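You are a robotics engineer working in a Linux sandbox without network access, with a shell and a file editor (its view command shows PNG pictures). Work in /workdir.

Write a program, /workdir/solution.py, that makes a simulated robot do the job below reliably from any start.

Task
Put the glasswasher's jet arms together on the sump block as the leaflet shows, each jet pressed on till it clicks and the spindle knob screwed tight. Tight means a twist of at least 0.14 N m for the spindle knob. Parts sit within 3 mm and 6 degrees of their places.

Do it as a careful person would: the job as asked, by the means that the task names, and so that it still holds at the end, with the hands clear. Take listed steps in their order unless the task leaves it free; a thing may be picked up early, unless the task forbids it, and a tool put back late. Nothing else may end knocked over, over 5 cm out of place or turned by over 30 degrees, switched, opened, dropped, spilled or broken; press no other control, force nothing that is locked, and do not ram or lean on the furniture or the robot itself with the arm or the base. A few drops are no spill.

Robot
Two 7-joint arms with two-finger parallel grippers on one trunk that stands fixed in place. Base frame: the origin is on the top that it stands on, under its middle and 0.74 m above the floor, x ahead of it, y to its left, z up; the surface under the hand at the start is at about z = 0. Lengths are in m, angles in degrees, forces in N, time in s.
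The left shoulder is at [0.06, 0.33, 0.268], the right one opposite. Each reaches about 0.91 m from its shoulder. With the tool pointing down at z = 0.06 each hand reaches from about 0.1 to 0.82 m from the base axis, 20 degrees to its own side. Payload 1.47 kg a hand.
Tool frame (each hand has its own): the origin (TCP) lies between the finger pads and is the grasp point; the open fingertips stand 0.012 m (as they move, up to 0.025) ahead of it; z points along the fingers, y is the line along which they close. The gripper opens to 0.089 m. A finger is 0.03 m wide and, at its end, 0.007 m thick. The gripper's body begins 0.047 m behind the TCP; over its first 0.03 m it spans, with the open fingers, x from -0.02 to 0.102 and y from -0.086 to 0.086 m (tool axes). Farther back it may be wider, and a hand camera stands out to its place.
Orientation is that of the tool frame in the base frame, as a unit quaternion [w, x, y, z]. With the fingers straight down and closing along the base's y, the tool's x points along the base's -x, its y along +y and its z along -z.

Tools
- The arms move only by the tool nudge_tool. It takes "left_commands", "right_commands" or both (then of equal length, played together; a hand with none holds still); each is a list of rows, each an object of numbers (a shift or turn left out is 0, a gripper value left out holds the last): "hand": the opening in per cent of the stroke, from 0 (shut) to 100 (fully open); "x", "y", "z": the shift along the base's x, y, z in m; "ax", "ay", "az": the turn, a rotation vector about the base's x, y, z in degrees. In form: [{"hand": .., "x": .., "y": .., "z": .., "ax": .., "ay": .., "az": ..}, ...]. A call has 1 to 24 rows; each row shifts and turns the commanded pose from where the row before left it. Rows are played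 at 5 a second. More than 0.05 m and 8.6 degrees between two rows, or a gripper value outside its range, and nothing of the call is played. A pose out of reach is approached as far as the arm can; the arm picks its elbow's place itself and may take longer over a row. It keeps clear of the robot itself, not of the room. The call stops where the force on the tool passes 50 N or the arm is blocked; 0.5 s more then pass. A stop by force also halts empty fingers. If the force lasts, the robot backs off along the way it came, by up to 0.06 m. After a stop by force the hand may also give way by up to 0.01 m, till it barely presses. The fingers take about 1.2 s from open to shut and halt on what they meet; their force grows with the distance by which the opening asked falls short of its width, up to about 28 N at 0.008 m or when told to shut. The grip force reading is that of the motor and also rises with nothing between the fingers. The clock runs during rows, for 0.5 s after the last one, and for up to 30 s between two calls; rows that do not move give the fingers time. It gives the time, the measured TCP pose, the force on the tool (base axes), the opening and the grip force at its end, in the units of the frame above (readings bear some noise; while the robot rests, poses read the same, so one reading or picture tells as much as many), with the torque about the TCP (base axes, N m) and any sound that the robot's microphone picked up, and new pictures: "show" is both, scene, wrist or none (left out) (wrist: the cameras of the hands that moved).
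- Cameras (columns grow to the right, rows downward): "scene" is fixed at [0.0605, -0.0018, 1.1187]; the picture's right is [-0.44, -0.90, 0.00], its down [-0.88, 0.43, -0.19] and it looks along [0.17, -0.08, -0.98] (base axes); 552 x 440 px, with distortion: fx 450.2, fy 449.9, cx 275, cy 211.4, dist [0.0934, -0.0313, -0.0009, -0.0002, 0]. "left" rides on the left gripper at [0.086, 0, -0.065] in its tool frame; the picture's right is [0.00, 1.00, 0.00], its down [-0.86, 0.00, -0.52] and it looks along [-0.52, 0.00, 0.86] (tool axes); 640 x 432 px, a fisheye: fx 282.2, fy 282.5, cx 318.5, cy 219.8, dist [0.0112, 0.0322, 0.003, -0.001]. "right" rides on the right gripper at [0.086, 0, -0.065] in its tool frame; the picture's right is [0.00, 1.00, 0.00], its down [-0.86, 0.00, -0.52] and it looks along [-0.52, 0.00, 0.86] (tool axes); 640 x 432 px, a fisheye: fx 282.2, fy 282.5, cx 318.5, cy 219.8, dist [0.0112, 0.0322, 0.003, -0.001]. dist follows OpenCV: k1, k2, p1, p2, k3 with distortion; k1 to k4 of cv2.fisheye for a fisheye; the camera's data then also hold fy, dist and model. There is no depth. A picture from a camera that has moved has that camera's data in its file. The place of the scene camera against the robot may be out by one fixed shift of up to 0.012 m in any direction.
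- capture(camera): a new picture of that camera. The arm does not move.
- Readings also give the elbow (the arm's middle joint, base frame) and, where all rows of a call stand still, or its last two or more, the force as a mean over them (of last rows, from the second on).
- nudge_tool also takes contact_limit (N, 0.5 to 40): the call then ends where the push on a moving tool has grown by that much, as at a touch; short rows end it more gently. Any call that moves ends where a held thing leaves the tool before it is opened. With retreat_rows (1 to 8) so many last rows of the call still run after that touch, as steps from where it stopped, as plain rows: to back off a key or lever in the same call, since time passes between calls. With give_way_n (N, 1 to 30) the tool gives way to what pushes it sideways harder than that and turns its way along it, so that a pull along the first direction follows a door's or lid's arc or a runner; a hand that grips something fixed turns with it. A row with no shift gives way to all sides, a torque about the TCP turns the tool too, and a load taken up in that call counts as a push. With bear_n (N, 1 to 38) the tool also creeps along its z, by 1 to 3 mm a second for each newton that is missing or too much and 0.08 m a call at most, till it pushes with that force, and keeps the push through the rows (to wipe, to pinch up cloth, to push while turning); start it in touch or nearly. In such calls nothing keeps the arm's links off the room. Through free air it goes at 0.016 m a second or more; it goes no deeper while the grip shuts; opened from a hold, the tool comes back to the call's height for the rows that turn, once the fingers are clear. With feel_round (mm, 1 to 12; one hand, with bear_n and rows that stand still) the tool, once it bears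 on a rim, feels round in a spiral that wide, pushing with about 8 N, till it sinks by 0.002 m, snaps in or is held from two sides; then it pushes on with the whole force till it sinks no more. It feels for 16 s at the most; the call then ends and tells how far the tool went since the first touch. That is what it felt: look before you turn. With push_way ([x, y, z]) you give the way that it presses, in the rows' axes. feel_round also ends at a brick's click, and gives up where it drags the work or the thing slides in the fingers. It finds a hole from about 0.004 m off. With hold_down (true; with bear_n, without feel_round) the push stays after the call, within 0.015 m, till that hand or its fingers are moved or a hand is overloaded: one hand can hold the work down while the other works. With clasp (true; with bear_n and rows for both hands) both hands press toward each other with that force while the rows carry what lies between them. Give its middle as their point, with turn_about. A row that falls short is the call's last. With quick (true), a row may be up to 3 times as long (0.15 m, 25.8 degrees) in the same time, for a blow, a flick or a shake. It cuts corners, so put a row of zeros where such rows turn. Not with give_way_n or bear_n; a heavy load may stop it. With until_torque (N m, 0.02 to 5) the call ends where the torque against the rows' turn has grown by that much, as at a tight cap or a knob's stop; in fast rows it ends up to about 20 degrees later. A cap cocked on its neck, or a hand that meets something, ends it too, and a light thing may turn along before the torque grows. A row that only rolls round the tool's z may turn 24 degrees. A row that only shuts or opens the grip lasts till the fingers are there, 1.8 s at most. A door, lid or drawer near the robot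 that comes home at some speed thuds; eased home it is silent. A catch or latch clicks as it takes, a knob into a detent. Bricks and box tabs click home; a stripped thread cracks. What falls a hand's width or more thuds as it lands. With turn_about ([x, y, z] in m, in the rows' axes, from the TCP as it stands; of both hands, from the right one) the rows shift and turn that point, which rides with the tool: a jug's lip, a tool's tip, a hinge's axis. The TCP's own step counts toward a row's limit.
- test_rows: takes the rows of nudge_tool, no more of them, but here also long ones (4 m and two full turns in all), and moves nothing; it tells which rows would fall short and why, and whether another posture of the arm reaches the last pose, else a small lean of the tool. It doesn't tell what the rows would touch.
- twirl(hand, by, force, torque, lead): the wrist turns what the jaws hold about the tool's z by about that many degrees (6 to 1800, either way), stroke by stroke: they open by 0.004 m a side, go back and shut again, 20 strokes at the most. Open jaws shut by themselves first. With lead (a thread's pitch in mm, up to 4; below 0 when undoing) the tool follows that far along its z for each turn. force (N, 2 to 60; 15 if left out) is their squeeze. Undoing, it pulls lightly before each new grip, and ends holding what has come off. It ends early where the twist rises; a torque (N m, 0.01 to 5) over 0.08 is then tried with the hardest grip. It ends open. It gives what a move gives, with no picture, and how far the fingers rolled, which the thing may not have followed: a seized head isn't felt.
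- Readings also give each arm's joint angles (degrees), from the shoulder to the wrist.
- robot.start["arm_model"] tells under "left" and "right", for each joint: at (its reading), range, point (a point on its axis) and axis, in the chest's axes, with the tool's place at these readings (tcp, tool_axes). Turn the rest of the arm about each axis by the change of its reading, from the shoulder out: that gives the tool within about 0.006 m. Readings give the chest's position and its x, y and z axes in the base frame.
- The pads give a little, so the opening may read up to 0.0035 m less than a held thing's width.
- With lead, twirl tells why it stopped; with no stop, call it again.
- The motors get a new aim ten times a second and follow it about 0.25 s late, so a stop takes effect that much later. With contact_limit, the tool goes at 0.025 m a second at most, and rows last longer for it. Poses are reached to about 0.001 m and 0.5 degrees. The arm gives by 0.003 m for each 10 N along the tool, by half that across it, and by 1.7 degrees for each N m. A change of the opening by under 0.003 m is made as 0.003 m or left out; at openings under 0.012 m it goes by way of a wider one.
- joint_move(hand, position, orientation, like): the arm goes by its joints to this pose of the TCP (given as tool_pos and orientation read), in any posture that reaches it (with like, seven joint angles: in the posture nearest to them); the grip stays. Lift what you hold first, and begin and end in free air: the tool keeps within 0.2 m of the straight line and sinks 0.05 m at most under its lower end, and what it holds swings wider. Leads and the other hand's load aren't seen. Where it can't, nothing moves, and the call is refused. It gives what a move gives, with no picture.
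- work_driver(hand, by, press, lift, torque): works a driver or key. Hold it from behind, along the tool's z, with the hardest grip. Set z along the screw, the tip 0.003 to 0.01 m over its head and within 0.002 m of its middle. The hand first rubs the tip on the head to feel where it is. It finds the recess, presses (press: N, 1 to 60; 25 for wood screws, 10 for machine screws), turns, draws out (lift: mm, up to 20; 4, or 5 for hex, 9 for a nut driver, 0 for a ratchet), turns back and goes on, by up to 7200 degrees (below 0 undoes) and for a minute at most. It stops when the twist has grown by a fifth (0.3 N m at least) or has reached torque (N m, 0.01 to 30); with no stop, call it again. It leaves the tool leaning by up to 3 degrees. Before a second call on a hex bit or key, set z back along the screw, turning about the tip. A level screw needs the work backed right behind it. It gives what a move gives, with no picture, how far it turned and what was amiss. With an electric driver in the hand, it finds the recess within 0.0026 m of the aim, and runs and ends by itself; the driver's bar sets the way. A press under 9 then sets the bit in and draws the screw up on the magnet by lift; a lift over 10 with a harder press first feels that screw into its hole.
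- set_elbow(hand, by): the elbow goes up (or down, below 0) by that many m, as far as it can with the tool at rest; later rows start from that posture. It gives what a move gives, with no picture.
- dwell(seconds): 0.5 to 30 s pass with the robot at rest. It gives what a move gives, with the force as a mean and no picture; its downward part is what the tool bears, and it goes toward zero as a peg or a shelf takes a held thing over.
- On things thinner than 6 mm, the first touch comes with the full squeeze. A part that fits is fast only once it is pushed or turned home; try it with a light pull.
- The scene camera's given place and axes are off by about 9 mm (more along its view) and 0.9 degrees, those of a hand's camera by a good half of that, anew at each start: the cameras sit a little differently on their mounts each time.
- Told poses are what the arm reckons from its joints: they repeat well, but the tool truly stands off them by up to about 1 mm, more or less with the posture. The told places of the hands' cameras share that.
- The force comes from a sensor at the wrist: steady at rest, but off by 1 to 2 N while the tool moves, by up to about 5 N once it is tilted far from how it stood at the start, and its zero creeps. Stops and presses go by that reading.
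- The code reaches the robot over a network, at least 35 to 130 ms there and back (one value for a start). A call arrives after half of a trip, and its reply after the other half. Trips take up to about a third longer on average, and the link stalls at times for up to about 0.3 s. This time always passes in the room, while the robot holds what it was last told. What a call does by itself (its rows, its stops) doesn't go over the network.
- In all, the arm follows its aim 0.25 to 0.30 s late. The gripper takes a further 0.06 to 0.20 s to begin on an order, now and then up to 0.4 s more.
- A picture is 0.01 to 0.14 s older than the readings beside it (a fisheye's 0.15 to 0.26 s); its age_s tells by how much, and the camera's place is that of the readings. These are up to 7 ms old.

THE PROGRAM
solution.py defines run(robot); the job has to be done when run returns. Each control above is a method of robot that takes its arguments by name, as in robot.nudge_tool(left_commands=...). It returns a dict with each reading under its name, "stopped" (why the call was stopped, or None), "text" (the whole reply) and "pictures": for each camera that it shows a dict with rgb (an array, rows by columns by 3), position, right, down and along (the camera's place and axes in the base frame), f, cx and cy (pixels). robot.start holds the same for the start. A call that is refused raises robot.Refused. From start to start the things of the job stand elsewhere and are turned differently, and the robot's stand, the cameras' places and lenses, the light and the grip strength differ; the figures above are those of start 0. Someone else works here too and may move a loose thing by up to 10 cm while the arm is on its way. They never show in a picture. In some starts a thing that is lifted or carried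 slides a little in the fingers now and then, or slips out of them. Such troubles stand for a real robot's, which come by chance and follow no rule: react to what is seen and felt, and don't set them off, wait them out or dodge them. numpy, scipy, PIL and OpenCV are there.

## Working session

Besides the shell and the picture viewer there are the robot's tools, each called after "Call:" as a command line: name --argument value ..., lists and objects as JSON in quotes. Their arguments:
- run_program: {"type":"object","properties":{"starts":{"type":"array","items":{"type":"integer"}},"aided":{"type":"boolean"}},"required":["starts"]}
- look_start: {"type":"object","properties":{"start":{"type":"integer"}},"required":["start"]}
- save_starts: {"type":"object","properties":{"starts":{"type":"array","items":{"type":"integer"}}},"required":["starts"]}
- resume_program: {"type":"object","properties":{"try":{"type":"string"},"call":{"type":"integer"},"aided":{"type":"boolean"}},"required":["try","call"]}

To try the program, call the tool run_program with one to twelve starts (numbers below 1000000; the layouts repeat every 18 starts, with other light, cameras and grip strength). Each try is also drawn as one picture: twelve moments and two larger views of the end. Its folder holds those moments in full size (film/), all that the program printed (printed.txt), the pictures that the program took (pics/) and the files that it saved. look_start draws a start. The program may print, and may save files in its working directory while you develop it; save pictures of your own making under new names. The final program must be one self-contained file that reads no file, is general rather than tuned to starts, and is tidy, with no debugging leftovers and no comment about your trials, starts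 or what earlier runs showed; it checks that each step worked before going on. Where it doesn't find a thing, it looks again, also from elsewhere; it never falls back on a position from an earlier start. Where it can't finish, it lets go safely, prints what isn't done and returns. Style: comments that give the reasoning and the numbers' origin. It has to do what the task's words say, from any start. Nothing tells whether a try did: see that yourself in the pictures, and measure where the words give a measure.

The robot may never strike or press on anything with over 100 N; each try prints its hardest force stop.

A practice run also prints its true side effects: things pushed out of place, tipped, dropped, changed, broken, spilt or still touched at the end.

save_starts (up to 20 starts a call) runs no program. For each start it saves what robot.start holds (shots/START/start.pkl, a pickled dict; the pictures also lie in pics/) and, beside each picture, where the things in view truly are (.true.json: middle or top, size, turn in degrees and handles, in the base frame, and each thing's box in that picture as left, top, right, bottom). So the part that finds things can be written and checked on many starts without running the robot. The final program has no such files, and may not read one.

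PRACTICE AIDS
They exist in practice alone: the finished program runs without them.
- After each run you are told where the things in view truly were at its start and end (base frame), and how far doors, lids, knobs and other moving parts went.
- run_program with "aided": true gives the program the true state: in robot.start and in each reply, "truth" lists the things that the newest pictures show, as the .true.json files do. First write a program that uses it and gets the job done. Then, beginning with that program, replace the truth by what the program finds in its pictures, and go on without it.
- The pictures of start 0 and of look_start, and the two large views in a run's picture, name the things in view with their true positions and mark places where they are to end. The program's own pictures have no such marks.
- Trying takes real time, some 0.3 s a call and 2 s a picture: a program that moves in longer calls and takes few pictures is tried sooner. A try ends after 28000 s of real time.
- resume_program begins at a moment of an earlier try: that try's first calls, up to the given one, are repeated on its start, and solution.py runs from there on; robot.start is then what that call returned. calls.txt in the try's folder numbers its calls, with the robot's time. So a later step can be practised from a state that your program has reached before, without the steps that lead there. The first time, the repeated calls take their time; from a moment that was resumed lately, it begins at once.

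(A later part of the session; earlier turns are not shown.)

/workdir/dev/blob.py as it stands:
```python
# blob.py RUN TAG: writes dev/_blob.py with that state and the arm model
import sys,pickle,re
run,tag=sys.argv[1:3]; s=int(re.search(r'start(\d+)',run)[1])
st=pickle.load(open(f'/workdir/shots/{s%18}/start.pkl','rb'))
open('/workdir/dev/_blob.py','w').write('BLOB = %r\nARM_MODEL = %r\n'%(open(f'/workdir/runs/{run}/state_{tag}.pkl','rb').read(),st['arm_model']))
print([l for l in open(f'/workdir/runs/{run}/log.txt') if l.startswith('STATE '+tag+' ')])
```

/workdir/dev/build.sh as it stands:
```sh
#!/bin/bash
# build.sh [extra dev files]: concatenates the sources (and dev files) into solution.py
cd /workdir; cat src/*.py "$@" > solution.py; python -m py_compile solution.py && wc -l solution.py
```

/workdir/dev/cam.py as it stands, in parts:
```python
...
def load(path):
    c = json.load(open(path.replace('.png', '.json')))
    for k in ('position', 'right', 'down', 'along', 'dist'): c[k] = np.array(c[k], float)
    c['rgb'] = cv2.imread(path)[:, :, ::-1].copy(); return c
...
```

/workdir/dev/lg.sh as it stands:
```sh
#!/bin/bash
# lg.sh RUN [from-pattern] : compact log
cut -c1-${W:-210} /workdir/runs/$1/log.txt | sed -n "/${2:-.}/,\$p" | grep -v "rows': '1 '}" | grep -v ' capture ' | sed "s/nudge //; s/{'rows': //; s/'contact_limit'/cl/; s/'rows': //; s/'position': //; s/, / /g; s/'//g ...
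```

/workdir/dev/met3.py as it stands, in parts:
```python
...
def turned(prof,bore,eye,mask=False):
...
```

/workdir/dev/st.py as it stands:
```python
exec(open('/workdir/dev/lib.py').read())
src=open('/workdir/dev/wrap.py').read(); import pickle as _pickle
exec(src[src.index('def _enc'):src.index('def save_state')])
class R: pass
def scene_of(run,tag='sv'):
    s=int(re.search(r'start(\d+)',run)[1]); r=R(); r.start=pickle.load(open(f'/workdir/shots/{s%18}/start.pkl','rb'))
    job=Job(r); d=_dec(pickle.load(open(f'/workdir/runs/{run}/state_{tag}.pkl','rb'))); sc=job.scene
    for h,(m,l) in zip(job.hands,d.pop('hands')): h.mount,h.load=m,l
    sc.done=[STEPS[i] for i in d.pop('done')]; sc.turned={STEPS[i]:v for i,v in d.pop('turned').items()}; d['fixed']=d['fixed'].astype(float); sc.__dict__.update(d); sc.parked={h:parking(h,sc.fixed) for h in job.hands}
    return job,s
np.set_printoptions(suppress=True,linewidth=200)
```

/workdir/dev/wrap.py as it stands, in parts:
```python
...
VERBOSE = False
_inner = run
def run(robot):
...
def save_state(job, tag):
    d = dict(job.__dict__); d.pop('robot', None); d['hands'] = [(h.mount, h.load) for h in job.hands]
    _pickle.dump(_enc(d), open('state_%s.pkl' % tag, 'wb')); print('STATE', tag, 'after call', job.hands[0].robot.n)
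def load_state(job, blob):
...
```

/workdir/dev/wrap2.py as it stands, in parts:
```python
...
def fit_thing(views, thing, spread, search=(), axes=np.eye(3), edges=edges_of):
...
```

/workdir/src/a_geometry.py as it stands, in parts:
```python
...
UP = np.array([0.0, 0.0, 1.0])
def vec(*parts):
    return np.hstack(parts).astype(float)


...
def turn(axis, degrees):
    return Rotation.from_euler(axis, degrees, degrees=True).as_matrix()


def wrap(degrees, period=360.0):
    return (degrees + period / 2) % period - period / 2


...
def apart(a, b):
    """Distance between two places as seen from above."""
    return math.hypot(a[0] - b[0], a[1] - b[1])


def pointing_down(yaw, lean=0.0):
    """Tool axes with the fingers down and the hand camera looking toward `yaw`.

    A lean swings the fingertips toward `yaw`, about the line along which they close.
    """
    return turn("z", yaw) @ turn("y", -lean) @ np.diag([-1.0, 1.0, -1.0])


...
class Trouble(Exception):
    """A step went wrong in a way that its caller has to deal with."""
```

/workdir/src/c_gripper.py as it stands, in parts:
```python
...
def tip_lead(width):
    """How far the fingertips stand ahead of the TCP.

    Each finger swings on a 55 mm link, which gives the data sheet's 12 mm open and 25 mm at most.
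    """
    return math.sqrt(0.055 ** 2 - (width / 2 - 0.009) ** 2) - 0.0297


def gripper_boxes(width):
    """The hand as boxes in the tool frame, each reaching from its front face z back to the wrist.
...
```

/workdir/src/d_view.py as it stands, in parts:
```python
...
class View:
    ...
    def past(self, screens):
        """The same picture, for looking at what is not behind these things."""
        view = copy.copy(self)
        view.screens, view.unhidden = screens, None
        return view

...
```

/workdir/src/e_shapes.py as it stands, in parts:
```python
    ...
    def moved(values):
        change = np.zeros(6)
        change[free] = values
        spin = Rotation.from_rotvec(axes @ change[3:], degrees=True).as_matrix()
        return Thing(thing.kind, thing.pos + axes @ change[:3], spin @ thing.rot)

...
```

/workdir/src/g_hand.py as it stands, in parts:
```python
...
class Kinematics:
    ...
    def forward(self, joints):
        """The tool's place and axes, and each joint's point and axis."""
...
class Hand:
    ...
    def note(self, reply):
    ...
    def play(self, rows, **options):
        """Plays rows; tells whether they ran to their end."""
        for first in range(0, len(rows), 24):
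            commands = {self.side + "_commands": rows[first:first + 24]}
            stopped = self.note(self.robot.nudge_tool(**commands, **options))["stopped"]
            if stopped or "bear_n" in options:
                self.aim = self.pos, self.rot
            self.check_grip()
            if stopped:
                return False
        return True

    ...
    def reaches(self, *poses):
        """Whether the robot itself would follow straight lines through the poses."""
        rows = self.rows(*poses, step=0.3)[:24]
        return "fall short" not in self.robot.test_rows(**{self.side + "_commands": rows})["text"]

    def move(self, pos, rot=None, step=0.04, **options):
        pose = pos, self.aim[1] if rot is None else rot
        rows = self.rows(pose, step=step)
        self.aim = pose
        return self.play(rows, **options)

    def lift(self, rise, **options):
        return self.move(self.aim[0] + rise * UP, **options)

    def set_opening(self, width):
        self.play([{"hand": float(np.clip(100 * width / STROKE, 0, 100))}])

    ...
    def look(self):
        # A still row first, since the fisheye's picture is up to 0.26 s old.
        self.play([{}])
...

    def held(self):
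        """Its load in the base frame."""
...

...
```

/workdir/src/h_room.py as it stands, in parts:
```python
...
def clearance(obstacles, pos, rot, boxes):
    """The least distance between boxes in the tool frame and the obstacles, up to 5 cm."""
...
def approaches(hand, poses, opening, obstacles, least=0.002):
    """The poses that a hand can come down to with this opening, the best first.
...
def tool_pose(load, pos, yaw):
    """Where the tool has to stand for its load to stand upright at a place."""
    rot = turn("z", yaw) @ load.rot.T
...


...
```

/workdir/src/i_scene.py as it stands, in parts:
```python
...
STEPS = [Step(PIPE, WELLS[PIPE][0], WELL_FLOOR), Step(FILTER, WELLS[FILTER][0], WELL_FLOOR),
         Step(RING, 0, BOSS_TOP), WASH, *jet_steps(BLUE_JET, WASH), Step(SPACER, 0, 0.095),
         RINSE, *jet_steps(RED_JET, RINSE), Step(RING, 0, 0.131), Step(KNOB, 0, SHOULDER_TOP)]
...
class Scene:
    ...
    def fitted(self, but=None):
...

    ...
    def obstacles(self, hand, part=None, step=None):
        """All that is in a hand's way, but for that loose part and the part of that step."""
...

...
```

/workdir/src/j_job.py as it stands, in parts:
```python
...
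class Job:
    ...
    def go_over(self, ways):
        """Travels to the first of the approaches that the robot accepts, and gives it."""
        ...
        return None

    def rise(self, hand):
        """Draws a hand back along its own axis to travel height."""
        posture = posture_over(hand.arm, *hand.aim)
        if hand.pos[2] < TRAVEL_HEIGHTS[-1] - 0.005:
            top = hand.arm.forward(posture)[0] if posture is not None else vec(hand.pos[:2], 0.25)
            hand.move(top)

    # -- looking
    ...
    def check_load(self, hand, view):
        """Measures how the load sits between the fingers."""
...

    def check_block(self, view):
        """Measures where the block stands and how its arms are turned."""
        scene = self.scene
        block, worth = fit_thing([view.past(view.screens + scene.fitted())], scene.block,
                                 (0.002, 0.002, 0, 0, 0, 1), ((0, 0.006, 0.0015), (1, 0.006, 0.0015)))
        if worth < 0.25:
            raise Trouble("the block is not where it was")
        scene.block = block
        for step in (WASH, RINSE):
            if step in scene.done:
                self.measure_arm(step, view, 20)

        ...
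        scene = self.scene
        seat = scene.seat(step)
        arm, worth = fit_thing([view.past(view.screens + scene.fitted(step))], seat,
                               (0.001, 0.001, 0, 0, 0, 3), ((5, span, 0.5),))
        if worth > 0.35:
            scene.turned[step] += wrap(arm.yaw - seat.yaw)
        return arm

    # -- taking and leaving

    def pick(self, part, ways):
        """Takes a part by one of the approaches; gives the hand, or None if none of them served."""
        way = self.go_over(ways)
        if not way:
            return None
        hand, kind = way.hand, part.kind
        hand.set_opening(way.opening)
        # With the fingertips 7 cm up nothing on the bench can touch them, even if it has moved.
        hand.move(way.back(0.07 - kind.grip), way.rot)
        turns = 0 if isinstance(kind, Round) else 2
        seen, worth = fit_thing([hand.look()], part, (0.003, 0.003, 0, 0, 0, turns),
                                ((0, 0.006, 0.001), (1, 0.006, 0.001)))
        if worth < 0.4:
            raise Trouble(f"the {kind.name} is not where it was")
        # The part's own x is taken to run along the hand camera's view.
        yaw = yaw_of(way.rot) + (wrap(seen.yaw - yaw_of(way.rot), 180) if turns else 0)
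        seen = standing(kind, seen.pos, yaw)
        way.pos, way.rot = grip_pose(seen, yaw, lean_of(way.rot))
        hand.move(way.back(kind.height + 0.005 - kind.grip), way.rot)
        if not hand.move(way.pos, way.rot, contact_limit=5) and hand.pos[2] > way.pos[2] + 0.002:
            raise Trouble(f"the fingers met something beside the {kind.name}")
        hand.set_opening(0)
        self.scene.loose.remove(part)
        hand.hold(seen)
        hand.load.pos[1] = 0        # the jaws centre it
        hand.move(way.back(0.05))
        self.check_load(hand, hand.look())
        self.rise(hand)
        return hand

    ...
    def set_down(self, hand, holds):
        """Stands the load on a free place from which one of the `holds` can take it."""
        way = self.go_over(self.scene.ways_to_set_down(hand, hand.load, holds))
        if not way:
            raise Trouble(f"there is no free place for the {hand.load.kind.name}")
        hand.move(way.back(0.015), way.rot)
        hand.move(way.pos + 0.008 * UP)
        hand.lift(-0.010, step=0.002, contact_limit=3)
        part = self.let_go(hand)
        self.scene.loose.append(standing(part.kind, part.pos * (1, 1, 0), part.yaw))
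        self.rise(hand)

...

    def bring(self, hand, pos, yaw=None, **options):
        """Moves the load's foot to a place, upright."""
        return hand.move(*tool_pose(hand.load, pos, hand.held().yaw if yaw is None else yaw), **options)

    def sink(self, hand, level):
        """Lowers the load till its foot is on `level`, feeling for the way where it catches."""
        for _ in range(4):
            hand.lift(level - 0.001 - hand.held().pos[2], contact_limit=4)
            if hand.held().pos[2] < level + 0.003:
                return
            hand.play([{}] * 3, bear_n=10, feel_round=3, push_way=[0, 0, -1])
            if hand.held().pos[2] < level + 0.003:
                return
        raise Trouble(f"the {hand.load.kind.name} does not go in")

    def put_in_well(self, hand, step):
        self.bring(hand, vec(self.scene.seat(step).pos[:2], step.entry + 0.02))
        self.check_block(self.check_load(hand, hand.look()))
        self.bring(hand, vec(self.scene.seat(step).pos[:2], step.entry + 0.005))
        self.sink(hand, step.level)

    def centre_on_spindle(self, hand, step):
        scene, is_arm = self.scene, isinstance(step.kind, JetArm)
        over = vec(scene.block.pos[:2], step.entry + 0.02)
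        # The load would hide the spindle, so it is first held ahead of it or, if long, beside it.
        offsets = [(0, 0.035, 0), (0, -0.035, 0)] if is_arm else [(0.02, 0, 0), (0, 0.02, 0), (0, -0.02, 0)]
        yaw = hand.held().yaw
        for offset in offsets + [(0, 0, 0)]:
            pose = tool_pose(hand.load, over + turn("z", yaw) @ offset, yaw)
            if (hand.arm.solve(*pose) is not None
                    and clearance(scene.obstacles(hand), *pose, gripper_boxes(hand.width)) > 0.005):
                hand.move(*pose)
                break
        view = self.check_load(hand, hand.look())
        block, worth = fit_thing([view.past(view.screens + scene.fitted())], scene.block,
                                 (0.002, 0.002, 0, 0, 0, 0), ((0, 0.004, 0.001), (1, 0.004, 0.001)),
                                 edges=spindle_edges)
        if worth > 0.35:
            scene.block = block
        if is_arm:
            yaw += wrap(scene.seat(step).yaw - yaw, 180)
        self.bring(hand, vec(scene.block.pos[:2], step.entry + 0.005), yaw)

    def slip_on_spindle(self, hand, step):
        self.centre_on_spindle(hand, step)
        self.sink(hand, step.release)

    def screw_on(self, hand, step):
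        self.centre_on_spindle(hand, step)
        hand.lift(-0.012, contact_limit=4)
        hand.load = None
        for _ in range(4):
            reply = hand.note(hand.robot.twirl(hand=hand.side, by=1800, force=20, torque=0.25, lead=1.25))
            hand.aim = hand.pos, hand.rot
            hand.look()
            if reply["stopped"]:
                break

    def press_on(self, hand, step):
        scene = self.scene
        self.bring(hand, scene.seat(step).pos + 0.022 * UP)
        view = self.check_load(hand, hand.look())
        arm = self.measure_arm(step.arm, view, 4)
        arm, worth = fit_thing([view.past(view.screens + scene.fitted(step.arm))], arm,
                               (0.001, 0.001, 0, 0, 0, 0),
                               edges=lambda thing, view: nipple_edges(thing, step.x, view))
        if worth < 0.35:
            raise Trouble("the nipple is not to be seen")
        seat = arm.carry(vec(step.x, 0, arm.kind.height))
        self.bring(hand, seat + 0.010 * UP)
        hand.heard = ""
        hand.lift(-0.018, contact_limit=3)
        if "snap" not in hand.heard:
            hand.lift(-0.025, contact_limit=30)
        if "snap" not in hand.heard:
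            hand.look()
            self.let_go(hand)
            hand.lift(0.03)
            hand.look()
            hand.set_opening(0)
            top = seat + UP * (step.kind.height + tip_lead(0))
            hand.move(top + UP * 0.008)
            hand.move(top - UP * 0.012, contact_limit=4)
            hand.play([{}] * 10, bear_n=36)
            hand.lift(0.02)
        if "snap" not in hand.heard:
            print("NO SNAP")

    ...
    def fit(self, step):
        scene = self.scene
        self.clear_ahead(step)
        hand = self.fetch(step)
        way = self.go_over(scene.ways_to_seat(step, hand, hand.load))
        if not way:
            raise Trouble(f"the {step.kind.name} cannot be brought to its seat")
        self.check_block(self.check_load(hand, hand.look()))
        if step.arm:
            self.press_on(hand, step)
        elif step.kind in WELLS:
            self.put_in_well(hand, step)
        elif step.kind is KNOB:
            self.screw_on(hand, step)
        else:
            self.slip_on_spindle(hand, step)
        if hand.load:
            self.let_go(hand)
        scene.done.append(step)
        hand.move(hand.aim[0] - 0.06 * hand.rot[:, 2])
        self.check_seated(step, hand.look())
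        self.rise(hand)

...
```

```bash
cd /workdir; cat > dev/ed.py <<'E'
def sub(path, old, new):
    path='/workdir/'+path; s=open(path).read(); assert s.count(old)==1,(path,old,s.count(old)); open(path,'w').write(s.replace(old,new))
def between(path,a,b,new):
    path='/workdir/'+path; s=open(path).read(); i=s.index(a); j=s.index(b,i); open(path,'w').write(s[:i]+new+s[j:])
A,B,C,D,E,F,G,H,I,J=['src/'+n+'.py' for n in 'a_geometry b_kit c_gripper d_view e_shapes f_find g_hand h_room i_scene j_job'.split()]
E
python - <<'EOF'
exec(open('/workdir/dev/ed.py').read())
sub(G,'''            stopped = self.note(self.robot.nudge_tool(**commands, **options))["stopped"]
''','''            reply = self.note(self.robot.nudge_tool(**commands, **options))
            stopped = reply["stopped"] or "out of reach" in reply["text"]
''')
between(G,'    def move(','    def set_opening(','''    def try_move(self, pos, rot=None, step=0.04, **options):
        pose = pos, self.aim[1] if rot is None else rot
        rows = self.rows(pose, step=step)
        self.aim = pose
        return self.play(rows, **options)

    def move(self, pos, rot=None):
        if not self.try_move(pos, rot) and np.linalg.norm(self.pos - pos) > 0.003:
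            raise Trouble(f"the {self.side} hand was held up on its way")

    def lower(self, depth, force, step=0.04):
        """Goes straight down by `depth`, or till it meets that force."""
        return self.try_move(self.aim[0] - depth * UP, step=step, contact_limit=force)

''')
sub(J,'            hand.move(top)\n','            hand.try_move(top)\n')
sub(J,'if not hand.move(way.pos, way.rot, contact_limit=5)','if not hand.try_move(way.pos, way.rot, contact_limit=5)')
sub(J,'hand.lift(-0.010, step=0.002, contact_limit=3)','hand.lower(0.010, 3, step=0.002)')
between(J,'    def check_block(','    # -- taking','''    def measure_block(self, view, edges=edges_of, span=0.006):
        turns = 1 if edges is edges_of else 0
        return fit_thing([view.past(view.screens + self.scene.fitted())], self.scene.block,
                         (0.002, 0.002, 0, 0, 0, turns), ((0, span, 0.001), (1, span, 0.001)), edges=edges)

    def measure_arm(self, step, view, shift, swing):
        """Measures how a mounted arm is turned, which it does freely; gives the arm as it stands."""
        scene, seat = self.scene, self.scene.seat(step)
        arm, worth = fit_thing([view.past(view.screens + scene.fitted(step))], seat,
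                               (0.002, 0.002, 0, 0, 0, 3), axes=seat.rot,
                               search=((0, shift, shift / 2), (1, shift, shift / 3), (5, swing, swing / 12)))
        if worth < 0.35:
            raise Trouble(f"the {step.kind.name} is not where it was")
        scene.turned[step] += wrap(arm.yaw - seat.yaw)
        return arm

    def check_block(self, view):
        """Makes sure from travel height, where a picture is good to 4 mm, that nothing has moved."""
        block, worth = self.measure_block(view, span=0.008)
        if worth < 0.25:
            raise Trouble("the block is not where it was")
        if apart(block.pos, self.scene.block.pos) > 0.005:
            self.scene.block = block

''')
between(J,'    def bring(','    def sink(','''    def bring(self, hand, pos, yaw=None):
        """Moves the load's foot to a place, upright."""
        hand.move(*tool_pose(hand.load, pos, hand.held().yaw if yaw is None else yaw))

''')
sub(J,'hand.lift(level - 0.001 - hand.held().pos[2], contact_limit=4)','hand.lower(hand.held().pos[2] - level + 0.001, 4)')
between(J,'    def put_in_well(','    def slip_on_spindle(','''    def put_in_well(self, hand, step):
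        scene = self.scene
        self.check_block(self.check_load(hand, hand.look()))
        self.bring(hand, vec(scene.seat(step).pos[:2], step.entry + 0.02))
        block, worth = self.measure_block(self.check_load(hand, hand.look()))
        if worth > 0.25:
            scene.block = block
        self.bring(hand, vec(scene.seat(step).pos[:2], step.entry + 0.005))
        self.sink(hand, step.level)

    def centre_on_spindle(self, hand, step):
        scene, is_arm = self.scene, isinstance(step.kind, JetArm)
        over, yaw = vec(scene.block.pos[:2], step.entry + 0.02), hand.held().yaw
        # The load would hide the spindle, so it is first held ahead of it or, if long, beside it.
        offsets = [(0.02, 0, 0)] * (not is_arm) + [(0, 0.035, 0), (0, -0.035, 0), (0, 0, 0)]
        for offset in offsets:
            pose = tool_pose(hand.load, over + turn("z", yaw) @ offset, yaw)
            if clearance(scene.obstacles(hand), *pose, gripper_boxes(hand.width)) > 0.005 and hand.reaches(pose):
                hand.move(*pose)
                break
        view = self.check_load(hand, hand.look())
        block, worth = self.measure_block(view, spindle_edges)
        if worth < 0.35:
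            raise Trouble("the spindle is not where it was")
        scene.block = block
        if is_arm:
            yaw += wrap(scene.seat(step).yaw - yaw, 180)
        self.bring(hand, vec(block.pos[:2], step.entry + 0.005), yaw)

''')
sub(J,'hand.lift(-0.012, contact_limit=4)','hand.lower(0.012, 4)')
sub(J,'''        self.bring(hand, scene.seat(step).pos + 0.022 * UP)
''','''        view = self.check_load(hand, hand.look())
        self.check_block(view)
        self.measure_arm(step.arm, view, 0.004, 15)
        self.bring(hand, scene.seat(step).pos + 0.022 * UP)
''')
sub(J,'''        arm = self.measure_arm(step.arm, view, 4)
''','''        arm = self.measure_arm(step.arm, view, 0.003, 3)
''')
sub(J,'hand.lift(-0.018, contact_limit=3)','hand.lower(0.018, 3)')
sub(J,'hand.lift(-0.025, contact_limit=30)','hand.lower(0.025, 30)')
sub(J,'hand.lift(0.03)','hand.move(hand.pos + 0.03 * UP)')
sub(J,'hand.move(top - UP * 0.012, contact_limit=4)','hand.lower(0.02, 4)')
sub(J,'hand.lift(0.02)','hand.move(hand.pos + 0.02 * UP)')
sub(J,'''        self.check_block(self.check_load(hand, hand.look()))
        if step.arm:''','''        if step.arm:''')
EOF
grep -n "lift(" src/*.py; python dev/blob.py 015_start36 2; dev/build.sh dev/_blob.py dev/wrap.py dev/wrap2.py
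```

```text
['STATE 2 after call 126\n']
1732 solution.py
```

```bash
cd /workdir; ls -l --time-style=full-iso runs/015_start49/{solution.py,log.txt,snap_005*,film.png} runs/015_start36/{solution.py,log.txt} | awk '{print $7,$9}'; sed -n '124,128p' runs/015_start36/calls.txt | cut -c1-150
```

```text
08:00:28.873845466 runs/015_start36/log.txt
07:51:54.250074110 runs/015_start36/solution.py
00:00:00.000000000 runs/015_start49/film.png
08:11:59.891178669 runs/015_start49/log.txt
07:52:01.725996435 runs/015_start49/snap_005_left.pkl
07:51:54.926944360 runs/015_start49/solution.py
124 157.8 s nudge_tool
125 157.9 s capture
126 159.3 s nudge_tool
127 162.2 s joint_move
128 164.0 s joint_move
```

Call:
resume_program --try "015_start36" --call 126 --aided true

```text
start 36: the program ran to its end; ended at 897 s after 532 calls; force stops 0; side effects: none; picture: runs/016_start36/film.png
truly, at the start (base frame, m): filter middle [0.221, -0.498, 0.025], turned -133.0 degrees; overflow pipe middle [0.207, -0.087, 0.026], turned 68.0 degrees; slip ring middle [0.463, 0.136, 0.005], turned -168.0 degrees; slip ring middle [0.152, -0.084, 0.005], turned -115.0 degrees; wash arm middle [0.399, 0.279, 0.014], turned -90.0 degrees; spacer middle [0.434, -0.355, 0.011], turned 149.0 degrees; rinse arm middle [0.302, 0.332, 0.011], turned -96.0 degrees; blue jet middle [0.442, -0.17, 0.009], turned 25.0 degrees; blue jet middle [0.378, 0.032, 0.009], turned 113.0 degrees; blue jet middle [0.294, 0.139, 0.009], turned 133.0 degrees; blue jet middle [0.229, 0.207, 0.009], turned 94.0 degrees; blue jet middle [0.064, -0.085, 0.009], turned -17.0 degrees; blue jet middle [0.587, 0.217, 0.009], turned 114.0 degrees; red jet middle [0.419, -0.102, 0.009], turned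 79.0 degrees; red jet middle [0.224, -0.387, 0.009], turned -75.0 degrees; spindle knob middle [0.154, -0.204, 0.008], turned 27.0 degrees
truly, at the end (base frame, m): filter middle [0.325, -0.235, 0.033], turned -33.0 degrees; overflow pipe middle [0.326, -0.101, 0.034], turned 77.0 degrees; slip ring middle [0.326, -0.167, 0.136], turned -147.0 degrees; wash arm middle [0.325, -0.168, 0.089], turned -88.0 degrees; spacer middle [0.325, -0.167, 0.106], turned -151.0 degrees; rinse arm middle [0.325, -0.168, 0.128], turned -179.0 degrees; blue jet middle [0.327, -0.216, 0.104], turned 85.0 degrees; blue jet middle [0.324, -0.12, 0.104], turned 153.0 degrees; blue jet middle [0.328, -0.252, 0.104], turned 161.0 degrees; blue jet middle [0.321, -0.048, 0.104], turned 116.0 degrees; blue jet middle [0.33, -0.288, 0.104], turned 112.0 degrees; blue jet middle [0.322, -0.084, 0.104], turned 35.0 degrees; red jet middle [0.425, -0.165, 0.14], turned 67.0 degrees; red jet middle [0.225, -0.17, 0.14], turned -56.0 degrees; spindle knob middle [0.325, -0.168, 0.149], turned -1.0 degrees; sump block middle [0.325, -0.168, 0.078], turned -90.0 degrees
```

```bash
cd /workdir; grep -E "^(FIT|STEP|Trouble|SHIFT|NO SNAP)|snap|cl.*30" runs/016_start36/log.txt | grep -v "FIT pick" | sed "s/FIT //; s/check_load/load/; s/measure_/m_/; s/yaw [-0-9.]* worth/w/" | cut -c1-130 | awk '/STEP 6/{skip=1} /STEP 10/{skip=0} !skip' | head -90
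```

```text
STEP 3 wash arm 0
load wash arm d[-0.  0. -0.] r[ 0.   0.3 -0.1] at [399.3 278.   50.3] w 0.77 free [-0.2 -0.  27.2] tilt -0.1 w0.77
load wash arm d[ 0. -0. -0.] r[ 0.  -0.1 -0. ] at [ 290.8 -166.   175.9] w 0.64 free [-0.7 -0.1 27.5] tilt -0.5 w0.68
m_block block d[-0.9 -1.7  0. ] r[0. 0. 0.] at [ 325.1 -168.6    0. ] w 0.59 
check_seated wash arm d[-0.2  0.2 -0.2] r[0. 0. 0.] at [ 324.9 -168.4   74.8] w 0.73 
STEP 4 blue jet 0.048
load blue jet d[1.5 0.  0. ] r[ 0.  -1.4  0. ] at [378.9  31.9  50.2] w 0.73 free [-1.2  0.  27.2] tilt -1.2 w0.74
load blue jet d[-0.1  0.   0. ] r[-0.   0.5 -0. ] at [ 325.2 -221.2  262.8] w 0.77 free [-1.6 -0.  27.8] tilt 1.6 w0.74
m_block block d[-0.3  2.2  0. ] r[ 0.  0. -1.] at [ 324.8 -166.4    0. ] w 0.62 
m_arm wash arm d[-3.9 -0.4  0. ] r[0. 0. 0.] at [ 324.7 -164.8   75. ] w 0.69 
load blue jet d[-0. -0. -0.] r[-0. -0.  0.] at [ 324.7 -216.7  116.5] w 0.71 free [-1.5 -0.  27.6] tilt 0.1 w0.73
m_arm wash arm d[-2.3  0.2  0. ] r[ 0.   0.  -0.3] at [ 325.2 -166.4   75. ] w 0.64 
press_on wash arm d[0.2 0.3 0. ] r[0. 0. 0.] at [ 325.4 -166.1   75. ] w 0.32 
Trouble: the nipple is not to be seen.
STEP 4 blue jet 0.048
load blue jet d[1.1 0.1 0. ] r[ 0.   0.1 -0. ] at [ 441.5 -169.7   50.2] w 0.83 free [-0.6  0.1 27. ] tilt -0.1 w0.83
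load blue jet d[ 0.1 -0.1 -0. ] r[-0. -1.  0.] at [ 327.8 -215.3  262.8] w 0.73 free [-1.1  0.  27.3] tilt -1.3 w0.73
m_block block d[-3.2  1.2  0. ] r[0.  0.  0.5] at [ 324.7 -166.3    0. ] w 0.50 
m_arm wash arm d[-2.9 -3.2  0. ] r[ 0.   0.  -0.1] at [ 324.7 -164.6   75. ] w 0.82 
load blue jet d[ 0.  0. -0.] r[-0.  -0.1  0. ] at [ 327.7 -216.1  116.9] w 0.74 free [-1.2 -0.  27.4] tilt -0.5 w0.76
m_arm wash arm d[-0.7 -2.7  0. ] r[ 0.   0.  -0.2] at [ 325.2 -166.8   75. ] w 0.68 
press_on wash arm d[-0.1 -0.4  0. ] r[0. 0. 0.] at [ 325.1 -167.2   75. ] w 0.50 
  #123 nudge r {'contact_limit': 30, 'rows': '1 z-25'} -> [326.7, -215.3, 119.2] F[-0.5, -1.2, 3.3] T[0.04, -0.03, 0.01] w18.2 g28
check_seated blue jet d[ 0.6 -1.7 -2.9] r[0. 0. 0.] at [ 328.5 -217.2   91.9] w 0.36 
STEP 5 blue jet -0.048
load blue jet d[ 1.2  0.1 -0. ] r[-0.  -0.4 -0. ] at [149.6 119.7  49.3] w 0.78 free [-2.3  0.  28.3] tilt -0.6 w0.80
load blue jet d[ 0.1 -0.  -0. ] r[ 0.  -0.4  0. ] at [ 328.  -120.7  262.3] w 0.76 free [-2.2  0.  28.2] tilt -0.1 w0.76
m_block block d[-3.1  2.7  0. ] r[0.  0.  0.7] at [ 324.8 -164.8    0. ] w 0.56 
m_arm wash arm d[-2.9 -3.1  0. ] r[0.  0.  0.8] at [ 324.8 -164.5   75. ] w 0.79 
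load blue jet d[ 0.1 -0.   0. ] r[-0.  -0.3 -0. ] at [ 326.7 -120.1  117. ] w 0.76 free [-1.9  0.  27.8] tilt -0.3 w0.74
m_arm wash arm d[-0.6 -3.1  0. ] r[ 0.   0.  -0.1] at [ 324.8 -166.9   75. ] w 0.61 
press_on wash arm d[-0.1  0.1  0. ] r[0. 0. 0.] at [ 324.7 -166.8   75. ] w 0.77 
  #151 nudge r {'contact_limit': 30, 'rows': '1 z-25'} -> [325.7, -117.0, 119.7] F[-0.7, 0.2, 3.2] T[-0.02, 0.01, -0.02] w17.5 g27
check_seated blue jet d[ 0.2 -0.4  0.2] r[0. 0. 0.] at [ 327.5 -119.9   95. ] w 0.34 
STEP 10 spacer 0
load spacer d[ 1.  -0.1  0. ] r[-0.   0.3 -0. ] at [ 434.2 -354.5   50.2] w 0.76 free [-0.9 -0.1 29.7] tilt 0.3 w0.75
load spacer d[-0.2  0.1 -0. ] r[ 0.   0.4 -0. ] at [ 311.2 -177.8  176. ] w 0.74 free [-0.9 -0.  29.9] tilt 0.6 w0.70
m_block block d[-1.3  0.8  0. ] r[0. 0. 0.] at [ 326.6 -166.7    0. ] w 0.54 
check_seated spacer d[-0.9 -0.6 -0.7] r[0. 0. 0.] at [ 325.7 -167.3   94.3] w 0.67 
STEP 11 rinse arm 0
SHIFT spindle knob [ 0.16  -0.204  0.   ]
load spindle knob d[ 0.5  0.  -0. ] r[-0.   1.1 -0. ] at [ 163.6 -193.    49.8] w 0.53 free [ 2.6 -0.2 34.2] tilt 0.8 w0.63
SHIFT red jet [ 0.422 -0.102  0.   ]
load red jet d[0.9 0.  0. ] r[-0.  -0.5 -0. ] at [ 418.8 -102.3   50.3] w 0.75 free [-0.8  0.  26.5] tilt -0.9 w0.75
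load rinse arm d[ 0.2 -0.1  0. ] r[ 0.   0.2 -0.3] at [302.2 332.1  50.2] w 0.50 free [-0.9 -0.1 27.3] tilt 0.2 w0.48
load rinse arm d[ 0.3  0.6 -0. ] r[ 0.  -0.4 -0. ] at [ 326.2 -202.5  176.2] w 0.63 free [-1.5  0.5 27.5] tilt -0.3 w0.65
m_block block d[-1.2 -1.   0. ] r[0. 0. 0.] at [ 325.4 -167.7    0. ] w 0.61 
check_seated rinse arm d[ 0.1 -0.1  0. ] r[0. 0. 0.] at [ 325.5 -167.8  117. ] w 0.49 
STEP 12 red jet 0.1
load red jet d[ 1.2  0.1 -0. ] r[-0.  -0.5 -0. ] at [ 420.  -600.4   49.6] w 0.72 free [-0.9  0.  28.1] tilt -0.6 w0.71
load red jet d[-0.  -0.1  0. ] r[ 0.  -0.1  0. ] at [ 424.5 -166.3  261.8] w 0.71 free [-1.4 -0.1 28.7] tilt 0.3 w0.71
m_block block d[2.9 1.1 0. ] r[ 0.   0.  -0.6] at [ 328.3 -166.6    0. ] w 0.88 
m_arm rinse arm d[3.4 0.5 0. ] r[0.  0.  0.1] at [ 328.8 -167.1  117. ] w 0.80 
load red jet d[ 0.3  0.1 -0. ] r[-0.  -0.9  0. ] at [ 424.8 -166.3  153.3] w 0.72 free [-1.7 -0.  28.8] tilt -0.4 w0.74
m_arm rinse arm d[ 1.1 -0.3  0. ] r[0.  0.  0.1] at [ 326.5 -168.   117. ] w 0.54 
press_on rinse arm d[-0.1  0.5  0. ] r[0. 0. 0.] at [ 326.5 -167.5  117. ] w 0.79 
  #418 nudge r {'contact_limit': 30, 'rows': '1 z-25'} -> [432.4, -163.5, 142.7] F[-2.1, -1.5, 25.4] T[-0.09, 0.19, 0.14] w15.5 g2
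check_seated red jet d[-0.   0.6 -0.5] r[0. 0. 0.] at [ 425.4 -165.6  130.3] w 0.37 
STEP 13 red jet -0.1
  #431 test_rows left {'rows': '1 x-5.4 y-30.7 z-220.6'}: left hand would fall short: row 1 (row 1: the arm would meet the other a
load red jet d[ 1.8 -0.  -0. ] r[ 0.  -1.7 -0. ] at [ 236.8 -391.7   49.8] w 0.66 free [ 4.6 -0.1 31.8] tilt 0.4 w0.74
load red jet d[0.  0.1 0. ] r[-0.  -0.3 -0. ] at [ 256.  -168.8  259.6] w 0.78 free [ 5.2 -0.  30.7] tilt -0.1 w0.74
m_block block d[4.4 0.7 0. ] r[ 0.  0. -0.] at [ 329.8 -166.9    0. ] w 0.50 
m_arm rinse arm d[ 2.2 -0.4  0. ] r[0. 0. 1.] at [ 327.6 -168.1  117. ] w 0.53 
load red jet d[ 0.2 -0.  -0. ] r[ 0.  -0.3 -0. ] at [ 225.  -170.6  152.6] w 0.78 free [ 5.2 -0.  30.6] tilt 0.0 w0.76
m_arm rinse arm d[-0.   0.6  0. ] r[ 0.   0.  -0.1] at [ 325.3 -167.1  117. ] w 0.67 
press_on rinse arm d[ 0.4 -0.9  0. ] r[0. 0. 0.] at [ 325.7 -168.   117. ] w 0.73 
  #464 nudge r {'contact_limit': 30, 'rows': '1 z-25'} -> [226.6, -169.7, 149.6] F[-4.5, -0.2, 8.1] T[0.1, -0.04, 0.02] w15.8 g28 
check_seated red jet d[1.9 0.7 0.9] r[0. 0. 0.] at [ 227.4 -170.1  131.7] w 0.82 
STEP 14 slip ring 0
load slip ring d[ 0.   0.1 -0. ] r[-0.  -0.5  0. ] at [463.1 135.5  49.8] w 0.82 free [-1.4  0.  27.2] tilt -1.3 w0.84
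load slip ring d[ 0.2 -0.1 -0. ] r[0. 0. 0.] at [ 305.8 -164.1  176.4] w 0.76 free [-1.2 -0.1 26.8] tilt -0.7 w0.79
m_block block d[ 0.2 -0.2  0. ] r[0. 0. 0.] at [ 325.6 -167.9    0. ] w 0.59 
check_seated slip ring d[ 0.4  0.2 -0.1] r[0. 0. 0.] at [ 326.  -167.6  130.9] w 0.77 
STEP 15 spindle knob 0
load spindle knob d[ 0.3  0.3 -0. ] r[ 0.   2.7 -0. ] at [ 420.3 -479.7   50.7] w 0.47 free [-2.5 -0.1 28.7] tilt 1.2 w0.45
load spindle knob d[-0.3 -0.1  0. ] r[-0.   0.3 -0. ] at [ 308.3 -177.6  176.3] w 0.52 free [-1.8 -0.5 28.3] tilt -2.2 w0.50
m_block block d[0.7 1.3 0. ] r[0. 0. 0.] at [ 326.3 -166.6    0. ] w 0.50 
check_seated spindle knob d[-0.8 -2.   2.6] r[0. 0. 0.] at [ 325.5 -168.6  142.6] w 0.45 
```

```bash
cd /workdir; W=330 dev/lg.sh 016_start36 "STEP 15" | tail -14; W=170 dev/lg.sh 016_start36 "STEP 12" | grep -E "cl: (3|30|4) |bear" | head
```

```text
FIT check_load spindle knob d[-0.3 -0.1  0. ] r[-0.   0.3 -0. ] at [ 308.3 -177.6  176.3] yaw -149.4 worth 0.52 free [-1.8 -0.5 28.3] tilt -2.2 w0.50
FIT measure_block block d[0.7 1.3 0. ] r[0. 0. 0.] at [ 326.3 -166.6    0. ] yaw -89.4 worth 0.50 
  #519 r 1 x+17.8 y+11.2 z-15 ax-0.1 ay+0.2 -> [327.8 -165.3 187.9] F[-0.6 -0.4 0.2] T[0.1 -0.12 0.02] w28.7 g28 t735  
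  #520 r {cl: 4 1 z-12 -> [326.6 -166.9 175.1] F[-0.6 -0.9 0.5] T[0.04 -0.05 0.01] w28.7 g27 t737 row 1: TOUCH 
  #521 twirl r {by: 1800 force: 20 torque: 0.25 lead: 1.25 -> [326.1 -167.5 170.3] F[-0.3 -0.2 0.3] T[0.06 -0.06 0.01] w42.9 g0 t803  {fingers rolled: 1100.0 strokes: 7
     TEXT [fingers rolled: 1100.0 strokes: 7]
  #524 twirl r {by: 1800 force: 20 torque: 0.25 lead: 1.25 -> [325.2 -167.2 167.1] F[-0.5 -0.1 0.6] T[0.03 -0.08 0.01] w41.9 g0 t868  {fingers rolled: 900.0 strokes: 6
     TEXT [fingers rolled: 900.0 strokes: 6]
  #527 twirl r {by: 1800 force: 20 torque: 0.25 lead: 1.25 -> [325.9 -167.7 166.5] F[-0.4 -0.2 0.5] T[0.04 -0.06 0.01] w41.6 g0 t894 the twist at the wrist rose to the torque asked for {fingers rolled: 133.0 strokes: 3
     TEXT [fingers rolled: 133.0 strokes: 3 stopped: the twist at the wrist rose to the torque asked for]
  #530 r 2 x+2.7 y+0.8 z+59.9 -> [328.2 -167.7 227.1] F[-0.5 -0.4 0.4] T[0.07 -0.07 0.03] w41.6 g0 t896  
FIT check_seated spindle knob d[-0.8 -2.   2.6] r[0. 0. 0.] at [ 325.5 -168.6  142.6] yaw -89.4 worth 0.45 
STATE 15 after call 532
cpu 24
  #417 r {cl: 3 1 z-18 -> [426.1 -165.8 152.6] F[-1.0 -0.2 1.7] T[0.05 -0.03 0.01] w15.8 g28 t624 row 1: TOUCH 
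  #418 r {cl: 30 1 z-25 -> [432.4 -163.5 142.7] F[-2.1 -1.5 25.4] T[-0.09 0.19 0.14] w15.5 g27 t626  {heard: snap
  #463 r {cl: 3 1 z-18 -> [226.9 -171.1 159.7] F[-0.5 -0.1 0.2] T[0.04 -0.09 0.02] w15.8 g28 t674 row 1: TOUCH 
  #464 r {cl: 30 1 z-25 -> [226.6 -169.7 149.6] F[-4.5 -0.2 8.1] T[0.1 -0.04 0.02] w15.8 g28 t676 row 1: TOUCH {heard: snap
  #492 l {cl: 4 1 z-30.7 -> [326.3 -168.2 165.8] F[0.2 0.4 0.5] T[-0.09 0.04 0.0] w33.3 g28 t707 row 1: TOUCH 
  #493 l {bear_n: 10 feel_round: 3 push_way: [0 0 -1] 3  -> [325.8 -167.8 156.9] F[0.0 0.5 1.2] T[-0.05 0.03 0.0] w33.3 g28 t710 row 3: 
     TEXT [the left tool went since the first touch: [-0.0008 0.0007 -0.0092] stopped in row 3 (left hand): it sank and bears again or is held from two sides; the 
  #520 r {cl: 4 1 z-12 -> [326.6 -166.9 175.1] F[-0.6 -0.9 0.5] T[0.04 -0.05 0.01] w28.7 g27 t737 row 1: TOUCH 
```

```bash
cd /workdir; grep STATE runs/016_start36/log.txt | tr '\n' ';'; python dev/blob.py 016_start36 12; cat > dev/x4.py <<'E'
def run(robot):
    job = Job(robot); sc = job.scene; hand = job.hands[1]; step = STEPS[12]
    def tr(tag):
        hand.look()
        print('TRUTH', tag, hand.pos.round(4), hand.force, [(t['name'], t['centre'], t['tilt'], t['yaw']) for t in robot.truth if t['name'] in ('sump block', 'rinse arm')])
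    top = sc.seat(step).pos + UP * (step.kind.height + tip_lead(0))
    hand.set_opening(0)
    way = job.go_over(approaches(hand, [(top, pointing_down(180), 0)], 0, sc.obstacles(hand, step=step), -1))
    hand.move(top + 0.01 * UP, way.rot); tr('before')
    hand.lower(0.02, 3); tr('touch')
    for i in range(12):
        hand.try_move(hand.aim[0] - 0.003 * UP); tr(i)
        if hand.force[2] > 42: break
    hand.move(top + 0.02 * UP); tr('after')
E
sed -i 's/^_inner = run$/_inner = run/' dev/wrap.py; dev/build.sh dev/_blob.py dev/x4.py dev/wrap.py dev/wrap2.py; grep -n "" runs/016_start36/calls.txt | tail -1
```

```text
STATE 3 after call 28;STATE 4 after call 128;STATE 5 after call 156;STATE 6 after call 184;STATE 7 after call 214;STATE 8 after call 247;STATE 9 after call 275;STATE 10 after call 302;STATE 11 after call 393;STATE 12 after call 423;STATE 13 after call 469;STATE 14 after call 497;STATE 15 after call 532;['STATE 12 after call 423\n']
1746 solution.py
642:642 896.7 s capture
```

```bash
cd /workdir; sed -n '106,114p' runs/016_start36/calls.txt | tr '\n' ';'; echo; sed -n '530,536p' runs/016_start36/calls.txt | tr '\n' ';'; grep -E "^  #42[234] " runs/016_start36/log.txt | cut -c1-150
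cat > dev/blob.py <<'E'
# blob.py RUN TAG: writes dev/_blob.py with that state and the arm model; prints the call to resume from
import sys,pickle,re
run,tag=sys.argv[1:3]; s=int(re.search(r'start(\d+)',run)[1])
st=pickle.load(open(f'/workdir/shots/{s%18}/start.pkl','rb'))
open('/workdir/dev/_blob.py','w').write('BLOB = %r\nARM_MODEL = %r\n'%(open(f'/workdir/runs/{run}/state_{tag}.pkl','rb').read(),st['arm_model']))
log=open(f'/workdir/runs/{run}/log.txt').read(); n=int(re.search(r'STATE %s after call (\d+)'%tag,log)[1])
last=max(int(x) for x in re.findall(r'^  #(\d+) ',log,re.M)); calls=open(f'/workdir/runs/{run}/calls.txt').read().strip().split('\n')
off=int(calls[-1].split()[0])-last
print('resume at',n+off,'offset',off,[c for c in calls if c.split()[0]==str(n+off)])
E
python dev/blob.py 016_start36 12
```

```text
106 132.4 s nudge_tool;107 133.2 s nudge_tool;108 133.2 s capture;109 135.1 s nudge_tool;110 136.7 s joint_move;111 136.8 s test_rows;112 137.6 s nudge_tool;113 137.6 s capture;114 138.9 s nudge_tool;
530 628.0 s nudge_tool;531 629.0 s nudge_tool;532 629.8 s nudge_tool;533 629.8 s capture;534 631.0 s nudge_tool;535 633.8 s joint_move;536 635.5 s joint_move;  #422 capture right
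  #423 nudge r {'rows': '3 x-2.5 z+102.4'} -> [422.6, -166.2, 290.3] F[-0.5, 0.0, -0.2] T[0.02, -0.07, 0.01] w26.4 g0 t631  
  #424 joint r {'position': [0.373, -0.446, 0.317]} -> [373.3, -446.7, 316.4] F[-0.7, 0.1, 0.0] T[0.0, -0.1, 0.01] w26.4 g0 t634  
resume at 533 offset 110 ['533 629.8 s capture']
```

```bash
cd /workdir; python - <<'E'
exec(open('/workdir/dev/ed.py').read())
sub('dev/wrap2.py',"print('STATE', tag, 'after call', job.hands[0].robot.n)","print('STATE', tag, 'after call', job.hands[0].robot.n, 'time', job.hands[0].robot.last['time_s'])")
between('dev/blob.py',"log=open","print('resume at'","""log=open(f'/workdir/runs/{run}/log.txt').read(); t=float(re.search(r'STATE %s after call \\d+ time ([\\d.]+)'%tag,log)[1])
calls=[c.split() for c in open(f'/workdir/runs/{run}/calls.txt').read().strip().split('\\n')]
""")
s=open('dev/blob.py').read(); open('dev/blob.py','w').write(s[:s.index("print('resume at'")]+"print('resume at',[c for c in calls if abs(float(c[1])-t)<0.35])\n")
E
dev/build.sh dev/_blob.py dev/x4.py dev/wrap.py dev/wrap2.py
```

```text
1746 solution.py
```

Call:
resume_program --try "016_start36" --call 534 --aided true

```text
start 36: the program ran to its end; ended at 658 s after 48 calls; force stops 0; side effects: none; picture: runs/017_start36/film.png
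truly, at the start (base frame, m): filter middle [0.221, -0.498, 0.025], turned -133.0 degrees; overflow pipe middle [0.207, -0.087, 0.026], turned 68.0 degrees; slip ring middle [0.463, 0.136, 0.005], turned -168.0 degrees; slip ring middle [0.152, -0.084, 0.005], turned -115.0 degrees; wash arm middle [0.399, 0.279, 0.014], turned -90.0 degrees; spacer middle [0.434, -0.355, 0.011], turned 149.0 degrees; rinse arm middle [0.302, 0.332, 0.011], turned -96.0 degrees; blue jet middle [0.442, -0.17, 0.009], turned 25.0 degrees; blue jet middle [0.378, 0.032, 0.009], turned 113.0 degrees; blue jet middle [0.294, 0.139, 0.009], turned 133.0 degrees; blue jet middle [0.229, 0.207, 0.009], turned 94.0 degrees; blue jet middle [0.064, -0.085, 0.009], turned -17.0 degrees; blue jet middle [0.587, 0.217, 0.009], turned 114.0 degrees; red jet middle [0.419, -0.102, 0.009], turned 79.0 degrees; red jet middle [0.224, -0.387, 0.009], turned -75.0 degrees; spindle knob middle [0.154, -0.204, 0.008], turned 27.0 degrees
truly, at the end (base frame, m): filter middle [0.325, -0.235, 0.033], turned -33.0 degrees; overflow pipe middle [0.326, -0.1, 0.034], turned 77.0 degrees; slip ring middle [0.463, 0.136, 0.005], turned -168.0 degrees; slip ring middle [0.324, -0.167, 0.071], turned -154.0 degrees; wash arm middle [0.325, -0.168, 0.089], turned -87.0 degrees; spacer middle [0.325, -0.167, 0.106], turned -148.0 degrees; rinse arm middle [0.325, -0.167, 0.128], turned -179.0 degrees; blue jet middle [0.327, -0.216, 0.104], turned 86.0 degrees; blue jet middle [0.322, -0.12, 0.104], turned 154.0 degrees; blue jet middle [0.329, -0.252, 0.104], turned 162.0 degrees; blue jet middle [0.319, -0.048, 0.104], turned 117.0 degrees; blue jet middle [0.33, -0.288, 0.104], turned 112.0 degrees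; blue jet middle [0.32, -0.084, 0.104], turned 35.0 degrees; red jet middle [0.425, -0.166, 0.14], turned 26.0 degrees; red jet middle [0.224, -0.387, 0.009], turned -75.0 degrees; spindle knob middle [0.419, -0.48, 0.008], turned -52.0 degrees
```

```bash
cd /workdir; grep TRUTH runs/017_start36/log.txt | cut -c1-200
```

```text
TRUTH before [ 0.4255 -0.1663  0.183 ] [-0.5  0.   0.2] [('rinse arm', [0.325, -0.167, 0.128], 0, -178.0)]
TRUTH touch [ 0.4252 -0.1667  0.1659] [-0.3  0.   1.6] [('rinse arm', [0.325, -0.168, 0.129], 5, -179.0)]
TRUTH 0 [ 0.4262 -0.1664  0.1646] [-0.4 -0.2  3.7] [('rinse arm', [0.325, -0.168, 0.129], 6, -178.0)]
TRUTH 1 [ 0.4264 -0.1655  0.1631] [-0.5  0.   6.8] [('rinse arm', [0.325, -0.168, 0.129], 7, -178.0)]
TRUTH 2 [ 0.4267 -0.1652  0.1616] [-2.5 -0.1 10.7] [('rinse arm', [0.325, -0.168, 0.129], 8, -178.0)]
TRUTH 3 [ 0.4271 -0.1649  0.1607] [-4.4 -0.2 14.6] [('rinse arm', [0.326, -0.168, 0.129], 8, -178.0)]
TRUTH 4 [ 0.4272 -0.1648  0.16  ] [-4.1 -0.2 17.7] [('rinse arm', [0.326, -0.168, 0.129], 8, -178.0)]
TRUTH 5 [ 0.4287 -0.1642  0.1591] [-3.  -0.1 20.8] [('rinse arm', [0.327, -0.168, 0.13], 9, -177.0)]
TRUTH 6 [ 0.4295 -0.1641  0.1573] [-2.4  0.  22.6] [('rinse arm', [0.329, -0.168, 0.13], 10, -177.0)]
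TRUTH 7 [ 0.431  -0.1639  0.1564] [-0.9 -0.2 25.1] [('rinse arm', [0.331, -0.168, 0.131], 11, -177.0)]
TRUTH 8 [ 0.4326 -0.1632  0.1555] [ 0.3  0.1 27.4] [('rinse arm', [0.332, -0.167, 0.131], 12, -177.0)]
TRUTH 9 [ 0.4336 -0.1629  0.1548] [ 1.6  0.4 29.9] [('rinse arm', [0.333, -0.167, 0.132], 13, -176.0)]
TRUTH 10 [ 0.4356 -0.1627  0.1536] [ 3.2  0.5 32.3] [('rinse arm', [0.336, -0.167, 0.133], 14, -176.0)]
TRUTH 11 [ 0.4369 -0.1621  0.1527] [ 5.   0.7 34.7] [('rinse arm', [0.337, -0.168, 0.133], 15, -176.0)]
TRUTH after [ 0.4241 -0.1673  0.1923] [-0.6  0.   0. ] [('rinse arm', [0.325, -0.167, 0.128], 0, -179.0)]
```

```bash
cd /workdir; cat > /tmp/c.py <<'E'
exec(open('/workdir/dev/st.py').read())
job,s=scene_of('016_start36','12'); h=job.hands[1]
for f in sorted(glob.glob('runs/017_start36/snap*'))[1:-1:3]:
    r=pickle.load(open(f,'rb')); q=np.radians(r['right_joint angles']); tcp,rot,pts,ax=h.arm.forward(q)
    print(np.array(r['right_tool_pos'])*1e3,r['right_contact_force'],np.degrees(q))
Jv=np.cross(ax,tcp-pts).T
C=Jv@Jv.T; print(C[:,2]/C[2,2], C[0,0]/C[2,2]); print(Jv.round(2))
E
python /tmp/c.py; grep -h -B1 -A12 "'rows': '1 z-1'" runs/011_start0/log.txt | grep "z-1'" | sed -n '1p;5p;10p;15p;20p' | cut -c1-120
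```

```text
[ 425.2 -166.7  165.9] [-0.3, 0.0, 1.6] [ 21.3  -8.6   2.7 137.2   0.7  51.5  23.7]
[ 426.7 -165.2  161.6] [-2.5, -0.1, 10.7] [ 21.3  -8.1   2.8 137.4   0.8  50.3  23.7]
[ 428.7 -164.2  159.1] [-3.0, -0.1, 20.8] [ 21.3  -7.7   2.8 137.7   0.8  49.3  23.7]
[ 432.6 -163.2  155.5] [0.3, 0.1, 27.4] [ 21.2  -7.1   2.8 137.8   0.7  47.8  23.6]
[ 436.9 -162.1  152.7] [5.0, 0.7, 34.7] [ 21.1  -6.5   2.8 138.1   0.6  46.1  23.7]
[0.64001297 0.27507482 1.        ] 0.7850377045327153
[[-0.17 -0.11 -0.16 -0.38 -0.05 -0.22 -0.  ]
 [ 0.38 -0.04  0.36 -0.17  0.11 -0.1   0.  ]
 [ 0.   -0.41 -0.   -0.39  0.   -0.09  0.  ]]
```

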